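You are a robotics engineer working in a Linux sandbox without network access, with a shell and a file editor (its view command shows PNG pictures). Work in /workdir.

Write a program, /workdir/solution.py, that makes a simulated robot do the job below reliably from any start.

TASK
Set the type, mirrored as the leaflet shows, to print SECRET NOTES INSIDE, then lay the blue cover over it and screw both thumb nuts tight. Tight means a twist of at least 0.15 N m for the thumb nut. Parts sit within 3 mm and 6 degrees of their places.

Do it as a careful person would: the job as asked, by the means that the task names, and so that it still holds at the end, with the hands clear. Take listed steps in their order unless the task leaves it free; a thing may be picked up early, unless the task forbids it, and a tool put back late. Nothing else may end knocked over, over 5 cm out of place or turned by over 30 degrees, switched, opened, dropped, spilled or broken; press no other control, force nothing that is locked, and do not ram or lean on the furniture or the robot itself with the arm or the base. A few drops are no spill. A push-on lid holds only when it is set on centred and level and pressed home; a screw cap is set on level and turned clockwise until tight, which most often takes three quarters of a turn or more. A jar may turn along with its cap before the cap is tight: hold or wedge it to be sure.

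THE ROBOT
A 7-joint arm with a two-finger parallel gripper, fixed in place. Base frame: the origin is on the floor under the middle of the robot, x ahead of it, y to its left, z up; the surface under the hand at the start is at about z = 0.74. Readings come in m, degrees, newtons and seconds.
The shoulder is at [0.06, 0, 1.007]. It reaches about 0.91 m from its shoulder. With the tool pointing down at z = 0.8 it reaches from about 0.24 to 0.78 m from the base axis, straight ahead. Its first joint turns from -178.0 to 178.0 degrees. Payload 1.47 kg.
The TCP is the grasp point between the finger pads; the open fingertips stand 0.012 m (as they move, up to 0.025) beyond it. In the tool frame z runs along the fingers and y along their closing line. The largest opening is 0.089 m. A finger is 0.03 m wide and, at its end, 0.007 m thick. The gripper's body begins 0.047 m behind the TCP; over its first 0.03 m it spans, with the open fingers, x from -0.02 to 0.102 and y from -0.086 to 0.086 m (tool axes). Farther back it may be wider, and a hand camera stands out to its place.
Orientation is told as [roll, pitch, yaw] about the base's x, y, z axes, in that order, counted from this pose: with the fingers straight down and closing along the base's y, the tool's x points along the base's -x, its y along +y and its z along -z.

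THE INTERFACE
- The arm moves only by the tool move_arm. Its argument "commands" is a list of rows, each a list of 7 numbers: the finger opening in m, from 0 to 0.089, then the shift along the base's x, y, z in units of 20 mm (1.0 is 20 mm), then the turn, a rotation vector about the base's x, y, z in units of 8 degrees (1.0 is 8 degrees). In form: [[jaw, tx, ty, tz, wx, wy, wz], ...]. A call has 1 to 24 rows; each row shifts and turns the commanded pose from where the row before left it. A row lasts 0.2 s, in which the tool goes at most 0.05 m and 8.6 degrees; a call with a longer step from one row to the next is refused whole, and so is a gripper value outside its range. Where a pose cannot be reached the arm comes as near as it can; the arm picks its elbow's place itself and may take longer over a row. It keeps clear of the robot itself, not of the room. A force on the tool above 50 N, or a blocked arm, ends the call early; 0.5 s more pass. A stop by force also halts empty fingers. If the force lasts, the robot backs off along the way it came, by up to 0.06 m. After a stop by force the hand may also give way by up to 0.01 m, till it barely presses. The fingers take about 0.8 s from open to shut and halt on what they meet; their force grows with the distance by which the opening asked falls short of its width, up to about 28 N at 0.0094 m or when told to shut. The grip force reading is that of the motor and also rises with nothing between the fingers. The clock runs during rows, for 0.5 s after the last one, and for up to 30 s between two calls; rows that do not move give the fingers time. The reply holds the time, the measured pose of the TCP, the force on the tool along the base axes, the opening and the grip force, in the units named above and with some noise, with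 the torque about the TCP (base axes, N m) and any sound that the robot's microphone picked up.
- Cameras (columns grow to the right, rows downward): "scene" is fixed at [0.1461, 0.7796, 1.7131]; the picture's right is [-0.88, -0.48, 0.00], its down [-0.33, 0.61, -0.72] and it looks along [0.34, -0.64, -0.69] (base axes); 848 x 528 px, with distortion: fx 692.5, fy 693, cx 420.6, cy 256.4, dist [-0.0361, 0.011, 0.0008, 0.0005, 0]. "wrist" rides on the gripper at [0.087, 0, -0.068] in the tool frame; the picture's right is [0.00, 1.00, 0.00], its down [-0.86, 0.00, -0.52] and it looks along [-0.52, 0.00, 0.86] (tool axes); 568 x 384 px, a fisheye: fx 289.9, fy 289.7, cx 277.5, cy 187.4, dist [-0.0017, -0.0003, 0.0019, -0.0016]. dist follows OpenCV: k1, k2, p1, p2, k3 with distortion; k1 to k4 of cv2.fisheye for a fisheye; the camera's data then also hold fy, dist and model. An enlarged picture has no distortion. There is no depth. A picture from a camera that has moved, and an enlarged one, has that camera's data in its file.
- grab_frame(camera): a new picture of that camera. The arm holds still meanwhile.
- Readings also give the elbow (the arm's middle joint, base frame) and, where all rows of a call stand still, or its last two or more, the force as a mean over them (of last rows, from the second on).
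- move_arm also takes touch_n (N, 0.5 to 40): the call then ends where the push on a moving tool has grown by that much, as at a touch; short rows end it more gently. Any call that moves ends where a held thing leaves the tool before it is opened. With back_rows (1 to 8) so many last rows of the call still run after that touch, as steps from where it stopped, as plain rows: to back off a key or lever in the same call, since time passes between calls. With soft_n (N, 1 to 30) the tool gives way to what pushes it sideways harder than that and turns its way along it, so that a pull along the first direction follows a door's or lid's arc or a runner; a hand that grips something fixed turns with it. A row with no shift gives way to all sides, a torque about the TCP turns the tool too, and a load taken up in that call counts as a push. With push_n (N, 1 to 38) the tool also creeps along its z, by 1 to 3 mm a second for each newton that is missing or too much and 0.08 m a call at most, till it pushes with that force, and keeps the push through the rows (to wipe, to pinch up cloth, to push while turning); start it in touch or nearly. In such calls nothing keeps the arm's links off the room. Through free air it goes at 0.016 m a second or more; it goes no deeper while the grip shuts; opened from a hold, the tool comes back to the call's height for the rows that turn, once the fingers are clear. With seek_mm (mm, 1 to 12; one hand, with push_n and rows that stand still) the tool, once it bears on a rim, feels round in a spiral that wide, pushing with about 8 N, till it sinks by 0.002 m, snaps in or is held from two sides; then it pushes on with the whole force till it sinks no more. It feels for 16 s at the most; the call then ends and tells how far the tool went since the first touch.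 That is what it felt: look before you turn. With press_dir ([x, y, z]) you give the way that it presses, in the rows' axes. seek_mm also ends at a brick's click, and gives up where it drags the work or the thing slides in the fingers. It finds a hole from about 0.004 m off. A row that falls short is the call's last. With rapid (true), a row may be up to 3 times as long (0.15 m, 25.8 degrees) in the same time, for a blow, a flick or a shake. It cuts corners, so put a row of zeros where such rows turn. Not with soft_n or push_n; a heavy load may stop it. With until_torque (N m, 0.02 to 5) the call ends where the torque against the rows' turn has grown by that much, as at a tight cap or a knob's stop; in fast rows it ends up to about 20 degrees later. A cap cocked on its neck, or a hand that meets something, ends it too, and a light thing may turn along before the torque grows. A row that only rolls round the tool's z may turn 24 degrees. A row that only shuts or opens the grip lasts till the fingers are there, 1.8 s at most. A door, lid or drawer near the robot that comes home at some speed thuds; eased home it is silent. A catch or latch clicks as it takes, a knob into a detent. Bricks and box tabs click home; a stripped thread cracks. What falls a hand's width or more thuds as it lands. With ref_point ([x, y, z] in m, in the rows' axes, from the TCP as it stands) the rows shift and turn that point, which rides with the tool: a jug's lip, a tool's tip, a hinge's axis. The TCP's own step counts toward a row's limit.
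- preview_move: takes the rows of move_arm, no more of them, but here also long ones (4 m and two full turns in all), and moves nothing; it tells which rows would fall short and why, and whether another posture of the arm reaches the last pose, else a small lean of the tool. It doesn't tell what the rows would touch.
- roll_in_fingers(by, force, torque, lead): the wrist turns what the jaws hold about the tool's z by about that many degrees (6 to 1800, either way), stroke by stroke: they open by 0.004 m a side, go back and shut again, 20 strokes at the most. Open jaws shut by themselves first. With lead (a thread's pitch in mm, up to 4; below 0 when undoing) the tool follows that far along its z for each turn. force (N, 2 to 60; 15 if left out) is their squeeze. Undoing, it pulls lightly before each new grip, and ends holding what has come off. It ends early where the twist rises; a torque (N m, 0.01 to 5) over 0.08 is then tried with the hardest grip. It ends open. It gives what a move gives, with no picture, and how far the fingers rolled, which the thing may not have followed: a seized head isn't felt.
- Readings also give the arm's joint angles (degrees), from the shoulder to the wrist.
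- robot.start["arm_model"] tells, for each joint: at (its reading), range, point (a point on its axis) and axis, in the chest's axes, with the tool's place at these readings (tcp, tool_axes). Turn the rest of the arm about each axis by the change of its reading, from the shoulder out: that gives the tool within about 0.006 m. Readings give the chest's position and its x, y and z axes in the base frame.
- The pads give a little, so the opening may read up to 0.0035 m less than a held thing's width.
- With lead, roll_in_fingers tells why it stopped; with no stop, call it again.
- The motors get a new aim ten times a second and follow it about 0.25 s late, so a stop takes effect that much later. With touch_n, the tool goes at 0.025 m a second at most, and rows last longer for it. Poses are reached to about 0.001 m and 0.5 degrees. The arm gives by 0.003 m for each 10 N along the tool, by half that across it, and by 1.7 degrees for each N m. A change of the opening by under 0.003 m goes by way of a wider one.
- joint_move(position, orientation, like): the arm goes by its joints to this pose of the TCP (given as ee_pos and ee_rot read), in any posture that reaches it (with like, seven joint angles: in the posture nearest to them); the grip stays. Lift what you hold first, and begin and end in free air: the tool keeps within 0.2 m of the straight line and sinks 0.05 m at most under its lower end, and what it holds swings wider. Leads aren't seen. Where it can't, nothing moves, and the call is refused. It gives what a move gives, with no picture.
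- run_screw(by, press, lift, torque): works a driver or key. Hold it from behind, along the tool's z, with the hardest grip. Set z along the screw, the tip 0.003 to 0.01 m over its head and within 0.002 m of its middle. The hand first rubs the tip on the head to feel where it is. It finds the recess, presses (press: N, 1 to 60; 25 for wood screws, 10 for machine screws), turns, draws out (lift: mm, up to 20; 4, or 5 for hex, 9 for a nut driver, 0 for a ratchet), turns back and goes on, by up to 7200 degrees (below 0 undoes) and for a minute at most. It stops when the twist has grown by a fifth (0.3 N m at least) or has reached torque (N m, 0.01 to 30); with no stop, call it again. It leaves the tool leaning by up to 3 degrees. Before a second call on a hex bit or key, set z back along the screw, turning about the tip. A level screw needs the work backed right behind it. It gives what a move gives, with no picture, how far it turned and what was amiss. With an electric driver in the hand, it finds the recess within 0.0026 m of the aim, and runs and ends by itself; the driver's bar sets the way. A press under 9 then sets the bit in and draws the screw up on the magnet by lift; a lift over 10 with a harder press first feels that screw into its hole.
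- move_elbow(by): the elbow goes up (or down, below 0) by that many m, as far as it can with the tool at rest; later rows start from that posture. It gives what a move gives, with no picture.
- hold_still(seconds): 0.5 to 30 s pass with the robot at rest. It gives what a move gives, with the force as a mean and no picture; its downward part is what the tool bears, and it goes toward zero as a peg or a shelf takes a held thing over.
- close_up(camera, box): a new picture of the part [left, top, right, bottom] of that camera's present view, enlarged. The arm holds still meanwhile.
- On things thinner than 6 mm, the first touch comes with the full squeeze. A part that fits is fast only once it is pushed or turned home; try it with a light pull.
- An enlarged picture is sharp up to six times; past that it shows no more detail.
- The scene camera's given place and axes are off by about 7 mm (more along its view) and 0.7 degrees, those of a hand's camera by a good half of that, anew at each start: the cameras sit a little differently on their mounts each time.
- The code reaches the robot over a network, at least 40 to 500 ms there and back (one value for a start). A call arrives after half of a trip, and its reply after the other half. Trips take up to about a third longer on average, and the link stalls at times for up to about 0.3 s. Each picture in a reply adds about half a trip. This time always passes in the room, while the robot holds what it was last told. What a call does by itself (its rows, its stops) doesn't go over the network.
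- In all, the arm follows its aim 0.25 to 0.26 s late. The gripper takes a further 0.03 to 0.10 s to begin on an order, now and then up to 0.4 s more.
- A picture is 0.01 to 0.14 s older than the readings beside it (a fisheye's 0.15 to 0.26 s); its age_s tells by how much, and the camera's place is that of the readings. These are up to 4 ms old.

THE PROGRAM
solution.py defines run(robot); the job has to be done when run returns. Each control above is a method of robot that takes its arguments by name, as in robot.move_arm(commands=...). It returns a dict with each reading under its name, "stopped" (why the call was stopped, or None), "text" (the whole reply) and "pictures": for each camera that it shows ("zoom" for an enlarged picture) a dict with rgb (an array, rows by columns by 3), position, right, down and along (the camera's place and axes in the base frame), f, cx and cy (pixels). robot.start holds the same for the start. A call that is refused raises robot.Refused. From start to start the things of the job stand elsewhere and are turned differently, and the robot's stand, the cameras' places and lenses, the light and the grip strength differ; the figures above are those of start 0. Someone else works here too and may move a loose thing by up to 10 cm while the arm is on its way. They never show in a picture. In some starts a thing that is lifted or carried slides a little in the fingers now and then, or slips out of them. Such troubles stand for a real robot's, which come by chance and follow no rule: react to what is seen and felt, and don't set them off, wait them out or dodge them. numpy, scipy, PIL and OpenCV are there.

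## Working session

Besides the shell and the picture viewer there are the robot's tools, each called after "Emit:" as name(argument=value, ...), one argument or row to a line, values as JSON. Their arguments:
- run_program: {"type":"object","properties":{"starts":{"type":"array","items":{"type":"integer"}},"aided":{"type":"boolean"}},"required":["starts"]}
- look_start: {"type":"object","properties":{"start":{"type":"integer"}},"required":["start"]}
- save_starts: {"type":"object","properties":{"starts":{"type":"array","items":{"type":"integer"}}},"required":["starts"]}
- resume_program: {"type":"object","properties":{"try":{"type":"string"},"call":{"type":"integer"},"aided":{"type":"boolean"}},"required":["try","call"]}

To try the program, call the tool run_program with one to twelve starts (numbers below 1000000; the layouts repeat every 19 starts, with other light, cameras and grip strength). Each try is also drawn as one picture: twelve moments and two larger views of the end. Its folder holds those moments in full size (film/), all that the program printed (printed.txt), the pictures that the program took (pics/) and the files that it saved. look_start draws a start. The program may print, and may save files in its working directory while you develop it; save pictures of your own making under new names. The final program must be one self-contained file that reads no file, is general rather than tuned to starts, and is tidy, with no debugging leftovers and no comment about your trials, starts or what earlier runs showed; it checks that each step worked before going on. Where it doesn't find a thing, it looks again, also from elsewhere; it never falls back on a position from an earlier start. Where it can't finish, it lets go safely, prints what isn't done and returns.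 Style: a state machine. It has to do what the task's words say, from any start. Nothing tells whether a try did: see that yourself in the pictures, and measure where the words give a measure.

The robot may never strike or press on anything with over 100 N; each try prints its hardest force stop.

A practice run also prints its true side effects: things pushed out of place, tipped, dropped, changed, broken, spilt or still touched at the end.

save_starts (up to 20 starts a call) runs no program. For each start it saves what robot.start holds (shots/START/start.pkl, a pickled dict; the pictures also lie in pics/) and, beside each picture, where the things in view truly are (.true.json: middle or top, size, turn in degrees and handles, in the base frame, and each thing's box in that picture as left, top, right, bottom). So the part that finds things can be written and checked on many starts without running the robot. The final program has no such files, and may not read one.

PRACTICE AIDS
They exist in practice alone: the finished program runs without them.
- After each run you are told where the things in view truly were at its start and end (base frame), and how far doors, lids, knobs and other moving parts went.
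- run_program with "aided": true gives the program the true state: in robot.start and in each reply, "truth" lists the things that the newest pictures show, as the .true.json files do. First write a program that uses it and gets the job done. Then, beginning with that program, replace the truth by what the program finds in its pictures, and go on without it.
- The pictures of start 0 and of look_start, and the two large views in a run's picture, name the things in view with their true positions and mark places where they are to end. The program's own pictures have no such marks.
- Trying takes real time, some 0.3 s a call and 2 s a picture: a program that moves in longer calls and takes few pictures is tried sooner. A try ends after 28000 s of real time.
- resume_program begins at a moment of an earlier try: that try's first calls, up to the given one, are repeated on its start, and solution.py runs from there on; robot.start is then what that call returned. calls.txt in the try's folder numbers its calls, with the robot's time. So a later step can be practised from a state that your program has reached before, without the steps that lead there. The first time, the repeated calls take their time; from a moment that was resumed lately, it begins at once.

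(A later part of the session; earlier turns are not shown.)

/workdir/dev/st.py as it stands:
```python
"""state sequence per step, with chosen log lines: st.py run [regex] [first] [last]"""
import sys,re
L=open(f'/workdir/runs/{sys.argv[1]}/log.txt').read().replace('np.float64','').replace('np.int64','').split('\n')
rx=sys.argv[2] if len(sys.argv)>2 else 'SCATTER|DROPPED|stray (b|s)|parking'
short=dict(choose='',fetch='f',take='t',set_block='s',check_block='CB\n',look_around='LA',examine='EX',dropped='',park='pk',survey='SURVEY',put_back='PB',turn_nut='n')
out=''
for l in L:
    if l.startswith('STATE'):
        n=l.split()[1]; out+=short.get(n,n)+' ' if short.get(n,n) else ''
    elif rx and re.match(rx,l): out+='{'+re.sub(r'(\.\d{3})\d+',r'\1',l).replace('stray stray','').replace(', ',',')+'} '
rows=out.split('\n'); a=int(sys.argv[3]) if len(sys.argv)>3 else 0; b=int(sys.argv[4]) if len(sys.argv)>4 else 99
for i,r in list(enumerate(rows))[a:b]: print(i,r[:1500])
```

```bash
cd /workdir && python3 dev/st.py 022_start2 'grasp|parking' 8 9 | cut -c1-700;  python3 dev/st.py 022_start2 'grasp|parking' 11 12| cut -c1-700; python3 dev/st.py 022_start1 'grasp|parking' 3 4| cut -c1-800; grep -m1 -A7 "STATE take" runs/022_start2/log.txt | cut -c1-230; python3 dev/st.py 022_start2 'cover|stray s|held|type|nut |pull|stroke|tight|plate ' 17 18 >/dev/null; sed -n '/STATE check_type/,$p' runs/022_start2/log.txt | grep -vE '^(   #|in cell|seen|STATE choose)' | cut -c1-140
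```

```text
8  f t {grasp [0.507,0.285,0.778] -48.762 -0.0 True None 0.019 0.033} s LA EX f t {grasp [0.533,0.465,0.765] 138.620 -0.0 False 0 0.031 0.047} pk {parking [0.524,0.342,0.767] 135.157 -0.0 90.0} LA EX f t {grasp [0.523,0.333,0.772] 81.909 -15.0 True 66 0.023 0.039} pk {parking [0.513,0.275,0.767] 87.435 66.0 5.890} f t {grasp [0.523,0.257,0.778] 118.764 -0.0 True None 0.019 0.033} s CB
11  f t {grasp [0.593,0.231,0.778] 118.935 -0.0 True None 0.019 0.033} s LA EX f t {grasp [0.588,0.172,0.788] 128.326 25.0 False 64 0.024 0.04} pk {parking [0.514,0.275,0.77] 87.506 64.0 93.456} LA EX f t {grasp [0.529,0.248,0.768] 116.050 -15.0 True 66 0.022 0.038} pk {parking [0.515,0.272,0.767] 87.893 66.0 11.095} f t {grasp [0.523,0.254,0.778] 118.026 -0.0 True None 0.019 0.033} s CB
3  f t {grasp [0.548,-0.138,0.778] -84.585 -0.0 True None 0.019 0.033} s LA EX f t {grasp [0.546,-0.057,0.766] 87.62 -0.0 False 0 0.032 0.048} pk {parking [0.527,-0.089,0.768] 269.940 -0.0 90.0} LA EX f t {grasp [0.534,-0.092,0.769] 169.318 -15.0 True 66 0.018 0.034} pk {parking [0.519,-0.166,0.767] 272.063 66.0 11.594} f t {grasp [0.527,-0.156,0.778] 162.556 -0.0 True None 0.019 0.033} s CB
STATE take 211 ('S', [0.5485, -0.0913, 0.7402], 88)
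grasp [0.5484, -0.0953, 0.7782] 88.2249 -0.0 True None 0.0194 0.0334
   #78 t 146.8 [0.5481, -0.0945, 0.7794] [0.1, 0.2, 88.3] e [-0.2, 0.8, -0.7] F [-0.5, 0.1, -0.3] Tz 0.01 w 0.0336 q [-9, 22, -2, 122, 1, 36, 80]
   #79 t 147.8 [0.5487, -0.0945, 0.7786] [0.1, 0.2, 88.3] e [0.2, 1.3, -0.8] F [-0.1, 0.1, -0.3] Tz 0.02 w 0.0336 q [-9, 22, -2, 122, 1, 36, 80]
   #80 t 149.1 [0.5476, -0.0953, 0.7789] [0.3, -0.3, 88.3] e [-0.9, 0.5, -0.5] F [0.3, 0.4, -0.5] Tz 0.01 w 0.0 q [-10, 22, -1, 122, 1, 36, 80]
   #81 t 150.3 [0.5476, -0.0952, 0.7789] [0.3, -0.3, 88.3] e [-0.9, 0.6, -0.5] F [0.4, 0.2, 0.0] Tz -0.04 w 0.0329 q [-10, 22, -1, 122, 1, 36, 80]
   #82 t 151.6 [0.5482, -0.0948, 0.8347] [-0.1, -0.3, 88.4] e [-0.3, 1.0, -0.4] F [0.0, 0.9, 0.5] Tz -0.03 w 0.0329 q [-9, 15, -2, 121, 1, 44, 80]
STATE look_around 219 ('S', [0.5485, -0.0913, 0.7402], 88)
STATE check_type 2061 ('E', [0.4836, 0.1346, 0.7482], -90)
plate [520.9759, 79.4554] -90.0532 share 1.0
STATE fetch 2065 ('cover', [0.6633, 0.0794, 0.7508], -90)
cover [0.663, 0.0795, 0.7523] -90.2136 0.1993 score 0.503000020980835 0.7604 192
STATE take 2070 ('cover', [0.663, 0.0795, 0.7523], -90)
grasp [0.6626, -0.0145, 0.7699] -90.2136 -0.0 True None 0.042 0.056
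STATE carry_cover 2076 ('cover', [0.663, 0.0795, 0.7523], -90)
SCATTER carry_cover [0.5372, -0.0193, 0.8211] -0.2
STATE dropped 2080 ('cover', [0.663, 0.0795, 0.7523], -90)
DROPPED cover
STATE check_cover 2081 ('cover', [0.5174, 0.0137, 0.8188], -90)
cover [0.5379, 0.0741, 0.7794] -90.1995 0.3706 score 0.27140000462532043 0.5714 182
cover [0.5567, 0.0897, 0.7307] -90.6638 1.588 score 0.24230000376701355 0.3926 242
cover [0.538, 0.0741, 0.7794] -90.2252 0.4571 score 0.3346000015735626 0.5738 183
cover [0.538, 0.0741, 0.7794] -90.2265 0.4643 score 0.3982999920845032 0.5738 183
plate [520.698, 79.2235] -90.0809 share 0.9828
cover on [5.0743, 17.2881, 23.7251] -0.1443 0.4571 0.5738
STATE fetch 2089 ('cover', [0.538, 0.0741, 0.7794], -90)
cover [0.5383, 0.0743, 0.7804] -90.2613 1.1477 score 0.24959999322891235 0.6207 116
STATE take 2096 ('cover', [0.5383, 0.0743, 0.7804], -90)
grasp [0.5379, -0.0197, 0.7975] -90.2613 -0.0 True None 0.042 0.056
STATE carry_cover 2104 ('cover', [0.5383, 0.0743, 0.7804], -90)
held cover [-94.4195, 0.1851, -16.6513] -0.1131 0.0977 0.1077 share 0.8041 148 at [520.8972, 77.412, 801.1203] -90.3767 -0.1108
STATE lay_cover 2110 ('cover', [0.5383, 0.0743, 0.7804], -90)
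held cover [-94.3226, 0.1822, -16.6311] -0.1071 0.1155 0.1275 share 0.7905 148 at [519.3183, 78.9383, 783.343] -90.3822 -0.0772
type 9 [-0.3016, 0.1325, -0.0251] [0.02, -0.07, 0.09, -0.02, 0.05, 0.06, 0.02, -0.01, 0.04, -0.02, 0.03, 0.14, -0.1, -0.08, -0.02, -0.02, -0
aim error [0.4768, 0.3683, -0.0331] [-0.0846, 0.1457, -0.0015]
cover lowered [0.9768, -0.7317, 7.5669] [0.0154, 0.1457, -0.0014]
STATE check_cover 2134 ('cover', [0.5383, 0.0743, 0.7804], -90)
cover [0.5255, 0.0787, 0.7562] -90.0938 0.0968 score 0.20059999823570251 0.2395 167
cover [0.5212, 0.0786, 0.7573] -90.1447 0.7967 score 0.125900000333786 0.898 147
cover [0.5212, 0.0787, 0.7572] -90.1596 0.3988 score 0.2198999971151352 0.8919 148
cover [0.5212, 0.0786, 0.7573] -90.1399 0.7706 score 0.19599999487400055 0.8919 148
plate [520.9709, 79.4302] -90.0666 share 1.0
cover on [0.7009, 0.2203, 1.5322] -0.093 0.3988 0.8919
STATE fetch 2144 ('nut', [0.5439, -0.1435, 0.7402], 0)
STATE take 2153 ('nut', [0.5454, -0.1454, 0.7402], 0)
grasp [0.5454, -0.1454, 0.7671] 178.3188 -0.0 True None 0.027 0.04
STATE start_nut 2160 ('nut', [0.5454, -0.1454, 0.7402], 0)
SCATTER start_nut [0.5316, -0.0192, 0.8427] 0.0
STATE dropped 2165 ('nut', [0.5454, -0.1454, 0.7402], 0)
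DROPPED nut
STATE look_around 2166 ('nut', [0.56, -0.0217, 0.8432], 178)
plate [521.1196, 79.7457] -90.1204 share 1.0
blobs [[0.5499, -0.0219, 0.7552]]
STATE examine 2187 ('nut', [0.56, -0.0217, 0.8432], 178)
stray fits [('b', 0.903, 180), ('b', 0.908, 175), ('b', 0.922, 166), ('b', 0.922, 166), ('b', 0.914, 166), ('b', 0.901, 172), ('b', 0.878, 1
stray stray nut [0.5537, -0.0189, 0.7705] [-0.64, 0.08, -0.77] [0.77, -0.03, -0.64] 0.9578
STATE fetch 2217 ('stray nut', [0.5537, -0.0189, 0.7705], 176)
STATE take 2223 ('stray nut', [0.5537, -0.0189, 0.7705], 176)
grasp [0.5498, -0.0184, 0.7921] 172.813 -0.0 True 28 0.027 0.043
STATE park 2234 ('stray nut', [0.5537, -0.0189, 0.7705], 176)
parking [0.5279, -0.0877, 0.7719] 180.0 28.0 167.9445
STATE fetch 2264 ('nut', [0.5393, -0.0911, 0.7402], 0)
STATE take 2268 ('nut', [0.5394, -0.0911, 0.7402], 0)
grasp [0.5394, -0.0911, 0.7671] -175.7565 -0.0 True None 0.027 0.04
STATE start_nut 2274 ('nut', [0.5394, -0.0911, 0.7402], 0)
held nut [-0.3867, 0.0, -0.0007] [0.1469, 0.0, -27.3137] 0.8182 44
plate [523.7389, 79.4947] -90.1356 share 0.5
aim error [0.401, 0.7589, 0.4751]
nut touches [-0.299, 0.3589, -2.8249]
STATE thread_nut 2302 ('nut', [0.5394, -0.0911, 0.7402], 0)
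nut sunk 0.0319
pull 0.52 0.002 0.0338
STATE start_nut 2350 ('nut', [0.5394, -0.0911, 0.7402], 0)
held nut [1.0094, -0.0, 0.0018] [-0.2398, 0.0, -28.089] 0.7727 44
plate [521.3582, 79.6456] -90.1389 share 0.5
aim error [0.106, 0.0996, -0.6195]
nut touches [0.006, -0.3004, -7.2195]
STATE thread_nut 2378 ('nut', [0.5394, -0.0911, 0.7402], 0)
nut sunk 0.0277
pull 6.69 0.0009 0.0267
STATE turn_nut 2419 ('nut', [0.5394, -0.0911, 0.7402], 0)
plate [522.2589, 79.1581] -89.7326 share 0.8
stroke True 24.6797 0.0489
STATE turn_nut 2444 ('nut', [0.5394, -0.0911, 0.7402], 0)
plate [521.8545, 79.329] -89.7441 share 0.9
stroke True 24.7711 0.0496
STATE turn_nut 2465 ('nut', [0.5394, -0.0911, 0.7402], 0)
plate [521.7948, 79.3256] -89.8981 share 0.9
stroke True 24.9303 0.0491
STATE turn_nut 2492 ('nut', [0.5394, -0.0911, 0.7402], 0)
plate [521.658, 79.7451] -89.857 share 0.8
stroke True 25.0107 0.0491
STATE turn_nut 2520 ('nut', [0.5394, -0.0911, 0.7402], 0)
plate [522.1333, 79.5682] -89.9004 share 0.8
stroke True 24.6622 0.0478
STATE turn_nut 2548 ('nut', [0.5394, -0.0911, 0.7402], 0)
plate [521.3864, 79.6417] -90.1173 share 0.8
stroke False 25.6129 0.049
```

```bash
cd /workdir && wc -l src/*.py && cat dev/build.sh && cat src/a_base.py
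```

```text
  221 src/a_base.py
  606 src/b_vision.py
  131 src/c_arm.py
  291 src/d_world.py
  499 src/e_job.py
  232 src/f_rest.py
 1980 total
#!/bin/bash
cd /workdir; cat src/[a-z]_*.py $1 > solution.py; python3 -m py_compile solution.py && echo built
"""Set the type SECRET NOTES INSIDE, lay the blue cover over it and tighten both thumb nuts.

Lengths are in m, angles in degrees, poses are 4 x 4 matrices in the base frame. The hand's
frame has its origin in the TCP, z up the tool, y along the closing line and the camera on -x.
"""
import itertools
from collections import Counter
from contextlib import suppress
from copy import copy
from dataclasses import dataclass
from functools import cache

import cv2
import numpy as np
from scipy.ndimage import gaussian_filter1d, map_coordinates
from scipy.optimize import least_squares, minimize
from scipy.spatial import cKDTree
from scipy.spatial.transform import Rotation
from scipy.special import expit

import time  #DBG
_LOG = []  #DBG
def log(*a):  #DBG
    line = ' '.join(str(np.round(x, 4).tolist()) if isinstance(x, (np.ndarray, float, np.floating)) else str(x) for x in a)  #DBG
    if _LOG: _LOG[0].write(line + '\n'); _LOG[0].flush()  #DBG
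    else: print(line)  #DBG
# The robot
SHOULDER = np.array([0.06, 0.0, 1.007])
WRIST_BACK, WRIST_OFFSET, WRIST_REACH = 0.2468, 0.076, 0.638
CAMERA_AT = np.array([-0.0865, 0.0, 0.0678])
CAMERA_AXES = np.array([[0.0, 1.0, 0.0], [0.85596, 0.0, 0.51704], [0.51704, 0.0, -0.85596]])
OPEN = 0.089
CARRY, APPROACH = 0.095, 0.065
GATE_HEIGHT, GATE_REACH = 0.17, 0.58
UP = np.array([0.0, 0.0, 1.0])
STILL = (np.zeros(3), np.zeros(3))

# The plate: x runs along the lines from left to right, y towards the first line
LINES = ("SECRET", "NOTES", "INSIDE")
CELLS = [(letter, ((len(word) - 1) / 2 - i) * 0.022, (1 - row) * 0.037)
         for row, word in enumerate(LINES) for i, letter in enumerate(word)]
PLATE_HALF, PLATE_TOP, CELL_HALF, CELL_FLOOR = (0.1162, 0.0561), 0.015, (0.00995, 0.012), 0.008
STUD_X, STUD_TOP, STUD_END, THREAD, COVER_SEAT = 0.098, 0.032, 0.002, 0.0015, 0.0155
NUT_SEAT, NUT_GRIP, NUT_OPENING = 0.0195, 0.05, 0.036

# The loose things, each with its origin in the middle of its underside
FOOT = ((-0.0094, -0.0114, 0.0), (0.0094, 0.0114, 0.0075))
STEM = ((-0.0078, -0.0097, 0.0075), (0.0078, 0.0097, 0.0285))
RUBBER = ((-0.0073, -0.0088, 0.0285), (0.0073, 0.0088, 0.0305))
LETTER_HEIGHT, FOOT_BEVEL = 0.0314, 0.0003
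NUT_RADIUS, NUT_HEIGHT = 0.0135, 0.012
COVER_BODY, COVER_TAB, COVER_THICK, COVER_REST = (0.074, 0.054), (0.116, 0.021), 0.004, 0.012
LEAFLET_HALF, LEAFLET_SLOPE, LEAFLET_LEAN = 0.212, 0.305, 30.0

# Outlines of the mirrored letters in tenths of a mm; a second outline is a hole
GLYPHS = {
    "S": "-22 -69 -39 -61 -47 -53 -54 -33 -52 -11 -48 -4 -35 7 -19 13 10 19 17 24 20 32 14 41 3 44"
         " -16 43 -44 35 -44 63 -4 70 14 70 27 67 41 60 51 47 54 34 52 14 47 5 37 -3 22 -10"
         " -10 -18 -16 -23 -18 -30 -16 -37 -12 -40 0 -44 23 -42 52 -32 52 -61 18 -70 -8 -70",
    "E": "-50 -70 -50 -42 12 -42 12 -11 -43 -11 -43 17 12 17 12 42 -47 42 -47 70 50 70 50 -70",
    "C": "-57 -61 -57 -30 -26 -42 -12 -42 0 -38 10 -32 18 -19 20 0 18 19 10 32 0 38 -12 42 -26 42"
         " -57 30 -57 61 -34 69 -9 70 15 67 31 59 48 42 58 14 58 -14 48 -42 31 -59 15 -67 -9 -70"
         " -34 -69",
    "R": "-61 -70 -42 -27 -35 -15 -26 -6 -38 7 -44 19 -45 41 -37 56 -24 66 -6 70 60 70 60 -70"
         " 24 -70 24 -18 9 -18 3 -21 -5 -30 -24 -70 | -3 12 10 8 24 8 24 43 2 42 -6 37 -9 24",
    "T": "-18 -70 -18 42 -61 42 -61 70 61 70 61 42 18 42 18 -70",
    "N": "-62 -70 -62 70 -27 70 -27 -18 22 70 62 70 62 -70 27 -70 27 18 -22 -70",
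    "O": "-13 -70 -37 -60 -54 -40 -62 -13 -62 13 -54 40 -37 60 -13 70 13 70 37 60 54 40 62 13"
         " 62 -13 54 -40 37 -60 13 -70 | -7 -43 7 -43 20 -33 28 -10 28 10 20 33 7 43 -7 43 -20 33"
         " -28 10 -28 -10 -20 -33",
    "I": "-18 -70 -18 70 18 70 18 -70",
    "D": "-34 -59 -50 -43 -57 -29 -62 0 -57 29 -50 43 -34 59 -18 66 0 70 61 70 61 -70 0 -70"
         " -18 -66 | 6 -42 26 -42 26 42 6 42 -10 35 -20 24 -25 0 -20 -24 -10 -35",
}
SAME_BOTH_WAYS = "NOI"


# ---------------------------------------------------------------- geometry

def frame(at=(0.0, 0.0, 0.0), yaw=0.0, pitch=0.0, roll=0.0):
    pose = np.eye(4)
    pose[:3, :3] = Rotation.from_euler("xyz", [roll, pitch, yaw], degrees=True).as_matrix()
    pose[:3, 3] = at
    return pose


def apply(pose, points):
    return np.asarray(points, float) @ pose[:3, :3].T + pose[:3, 3]


def inverse(pose):
    return np.linalg.inv(pose)


def shifted(pose, by):
    return frame(by) @ pose


def raised(pose, by):
    return shifted(pose, by * UP)


def level(pose, z):
    """The pose made level, at that height."""
    return frame((*pose[:2, 3], z), yaw_of(pose))


def place_of(pose):
    return pose[:3, 3].copy()


def yaw_of(pose):
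    return np.degrees(np.arctan2(-pose[0, 1], pose[1, 1]))


def pitch_of(pose):
    return np.degrees(np.arctan2(-pose[2, 0], pose[2, 2]))


def lean_of(pose):
    return np.degrees(np.arccos(np.clip(pose[2, 2], -1, 1)))


def wrap(angle, period=360.0):
    return (angle + period / 2) % period - period / 2


def apart(a, b):
    """Horizontal distance between two poses."""
    return np.linalg.norm(a[:2, 3] - b[:2, 3])


def azimuth(point):
    return np.degrees(np.arctan2(point[1] - SHOULDER[1], point[0] - SHOULDER[0]))


def twist_of(pose):
    """The hand's yaw against the arm's plane; the last joint has its ends next to 0 and 360."""
    return (yaw_of(pose) - azimuth(place_of(pose))) % 360


def reachable(pose, spare=0.0, end=20):
    axis = pose[:3, 2]
    flange = place_of(pose) + WRIST_BACK * axis - SHOULDER
    along = flange @ axis
    across = np.linalg.norm(flange - along * axis) - WRIST_OFFSET
    near = np.hypot(*pose[:2, 3]) < 0.26
    return (np.hypot(along, across) <= WRIST_REACH + spare and not near
            and end <= twist_of(pose) <= 360 - end)


def is_sideways(pose):
    """Whether a steeply pitched hand points across the arm's plane, which keeps the wrist bent."""
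    return pitch_of(pose) < 30 or 55 <= abs(twist_of(pose) - 180) <= 120


def step_from(a, b):
    """The shift and the turn that lead from one pose to another."""
    turn = Rotation.from_matrix(b[:3, :3] @ a[:3, :3].T).as_rotvec(degrees=True)
    return place_of(b) - place_of(a), turn


def between(start, goal, stride=0.04):
    """Hand poses on the straight way to the goal, turning the way that the last joint allows."""
    a, b = place_of(start), place_of(goal)
    turn = wrap(yaw_of(goal) - yaw_of(start))
    if abs(turn) > 10:
        turn = twist_of(goal) - twist_of(start) + azimuth(b) - azimuth(a)
    tilt = pitch_of(goal) - pitch_of(start)
    count = int(max(np.linalg.norm(b - a) / stride, np.hypot(turn, tilt) / 7.5)) + 1
    return [frame(a + (b - a) * s, yaw_of(start) + turn * s, pitch_of(start) + tilt * s)
            for s in np.arange(1, count + 1) / count]


def camera_over(point, yaw, pitch):
    """The hand pose that puts the camera at this point."""
    return frame(point, yaw, pitch) @ frame(-CAMERA_AT)


def corners(box):
    return np.array(list(itertools.product(*zip(*box))))


def grid(*axes):
    return np.stack(np.meshgrid(*axes, indexing="ij"), -1).reshape(-1, len(axes))


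def circle(radius, z, count=24):
    angle = np.arange(count) * 2 * np.pi / count
    return np.stack([radius * np.cos(angle), radius * np.sin(angle), np.full(count, z)], 1)


def fingertip(opening):
    """How far the fingertips stand beyond the TCP."""
    return np.interp(opening, [0.02, 0.04, 0.06, OPEN], [0.0254, 0.0241, 0.0211, 0.012])


def hand_boxes(opening):
    """The hand as boxes: fingertips, fingers, their links and the body, then what lies behind."""
    half, tip, links = opening / 2, fingertip(opening), 0.052 + 0.4 * opening
    return np.array([
        ((-0.015, half, -tip), (0.015, half + 0.007, 0.018 - tip)),
        ((-0.015, -half - 0.007, -tip), (0.015, -half, 0.018 - tip)),
        ((-0.016, half, 0.018 - tip), (0.016, half + 0.017, 0.05)),
        ((-0.016, -half - 0.017, 0.018 - tip), (0.016, -half, 0.05)),
        ((-0.016, -links, 0.035), (0.016, links, 0.08)),
        ((-0.025, -0.052, 0.047), (0.025, 0.052, 0.08)),
        ((-0.038, -links, 0.08), (0.057, links, 0.14)),
        ((-0.110, -0.020, 0.05), (-0.030, 0.020, 0.125)),
        ((-0.060, -0.060, 0.14), (0.060, 0.060, 0.30))])


@cache
def hand_corners(opening):
    return np.concatenate([corners(box) for box in hand_boxes(opening)])


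def lowest(pose, points):
    return apply(pose, points)[:, 2].min()
```

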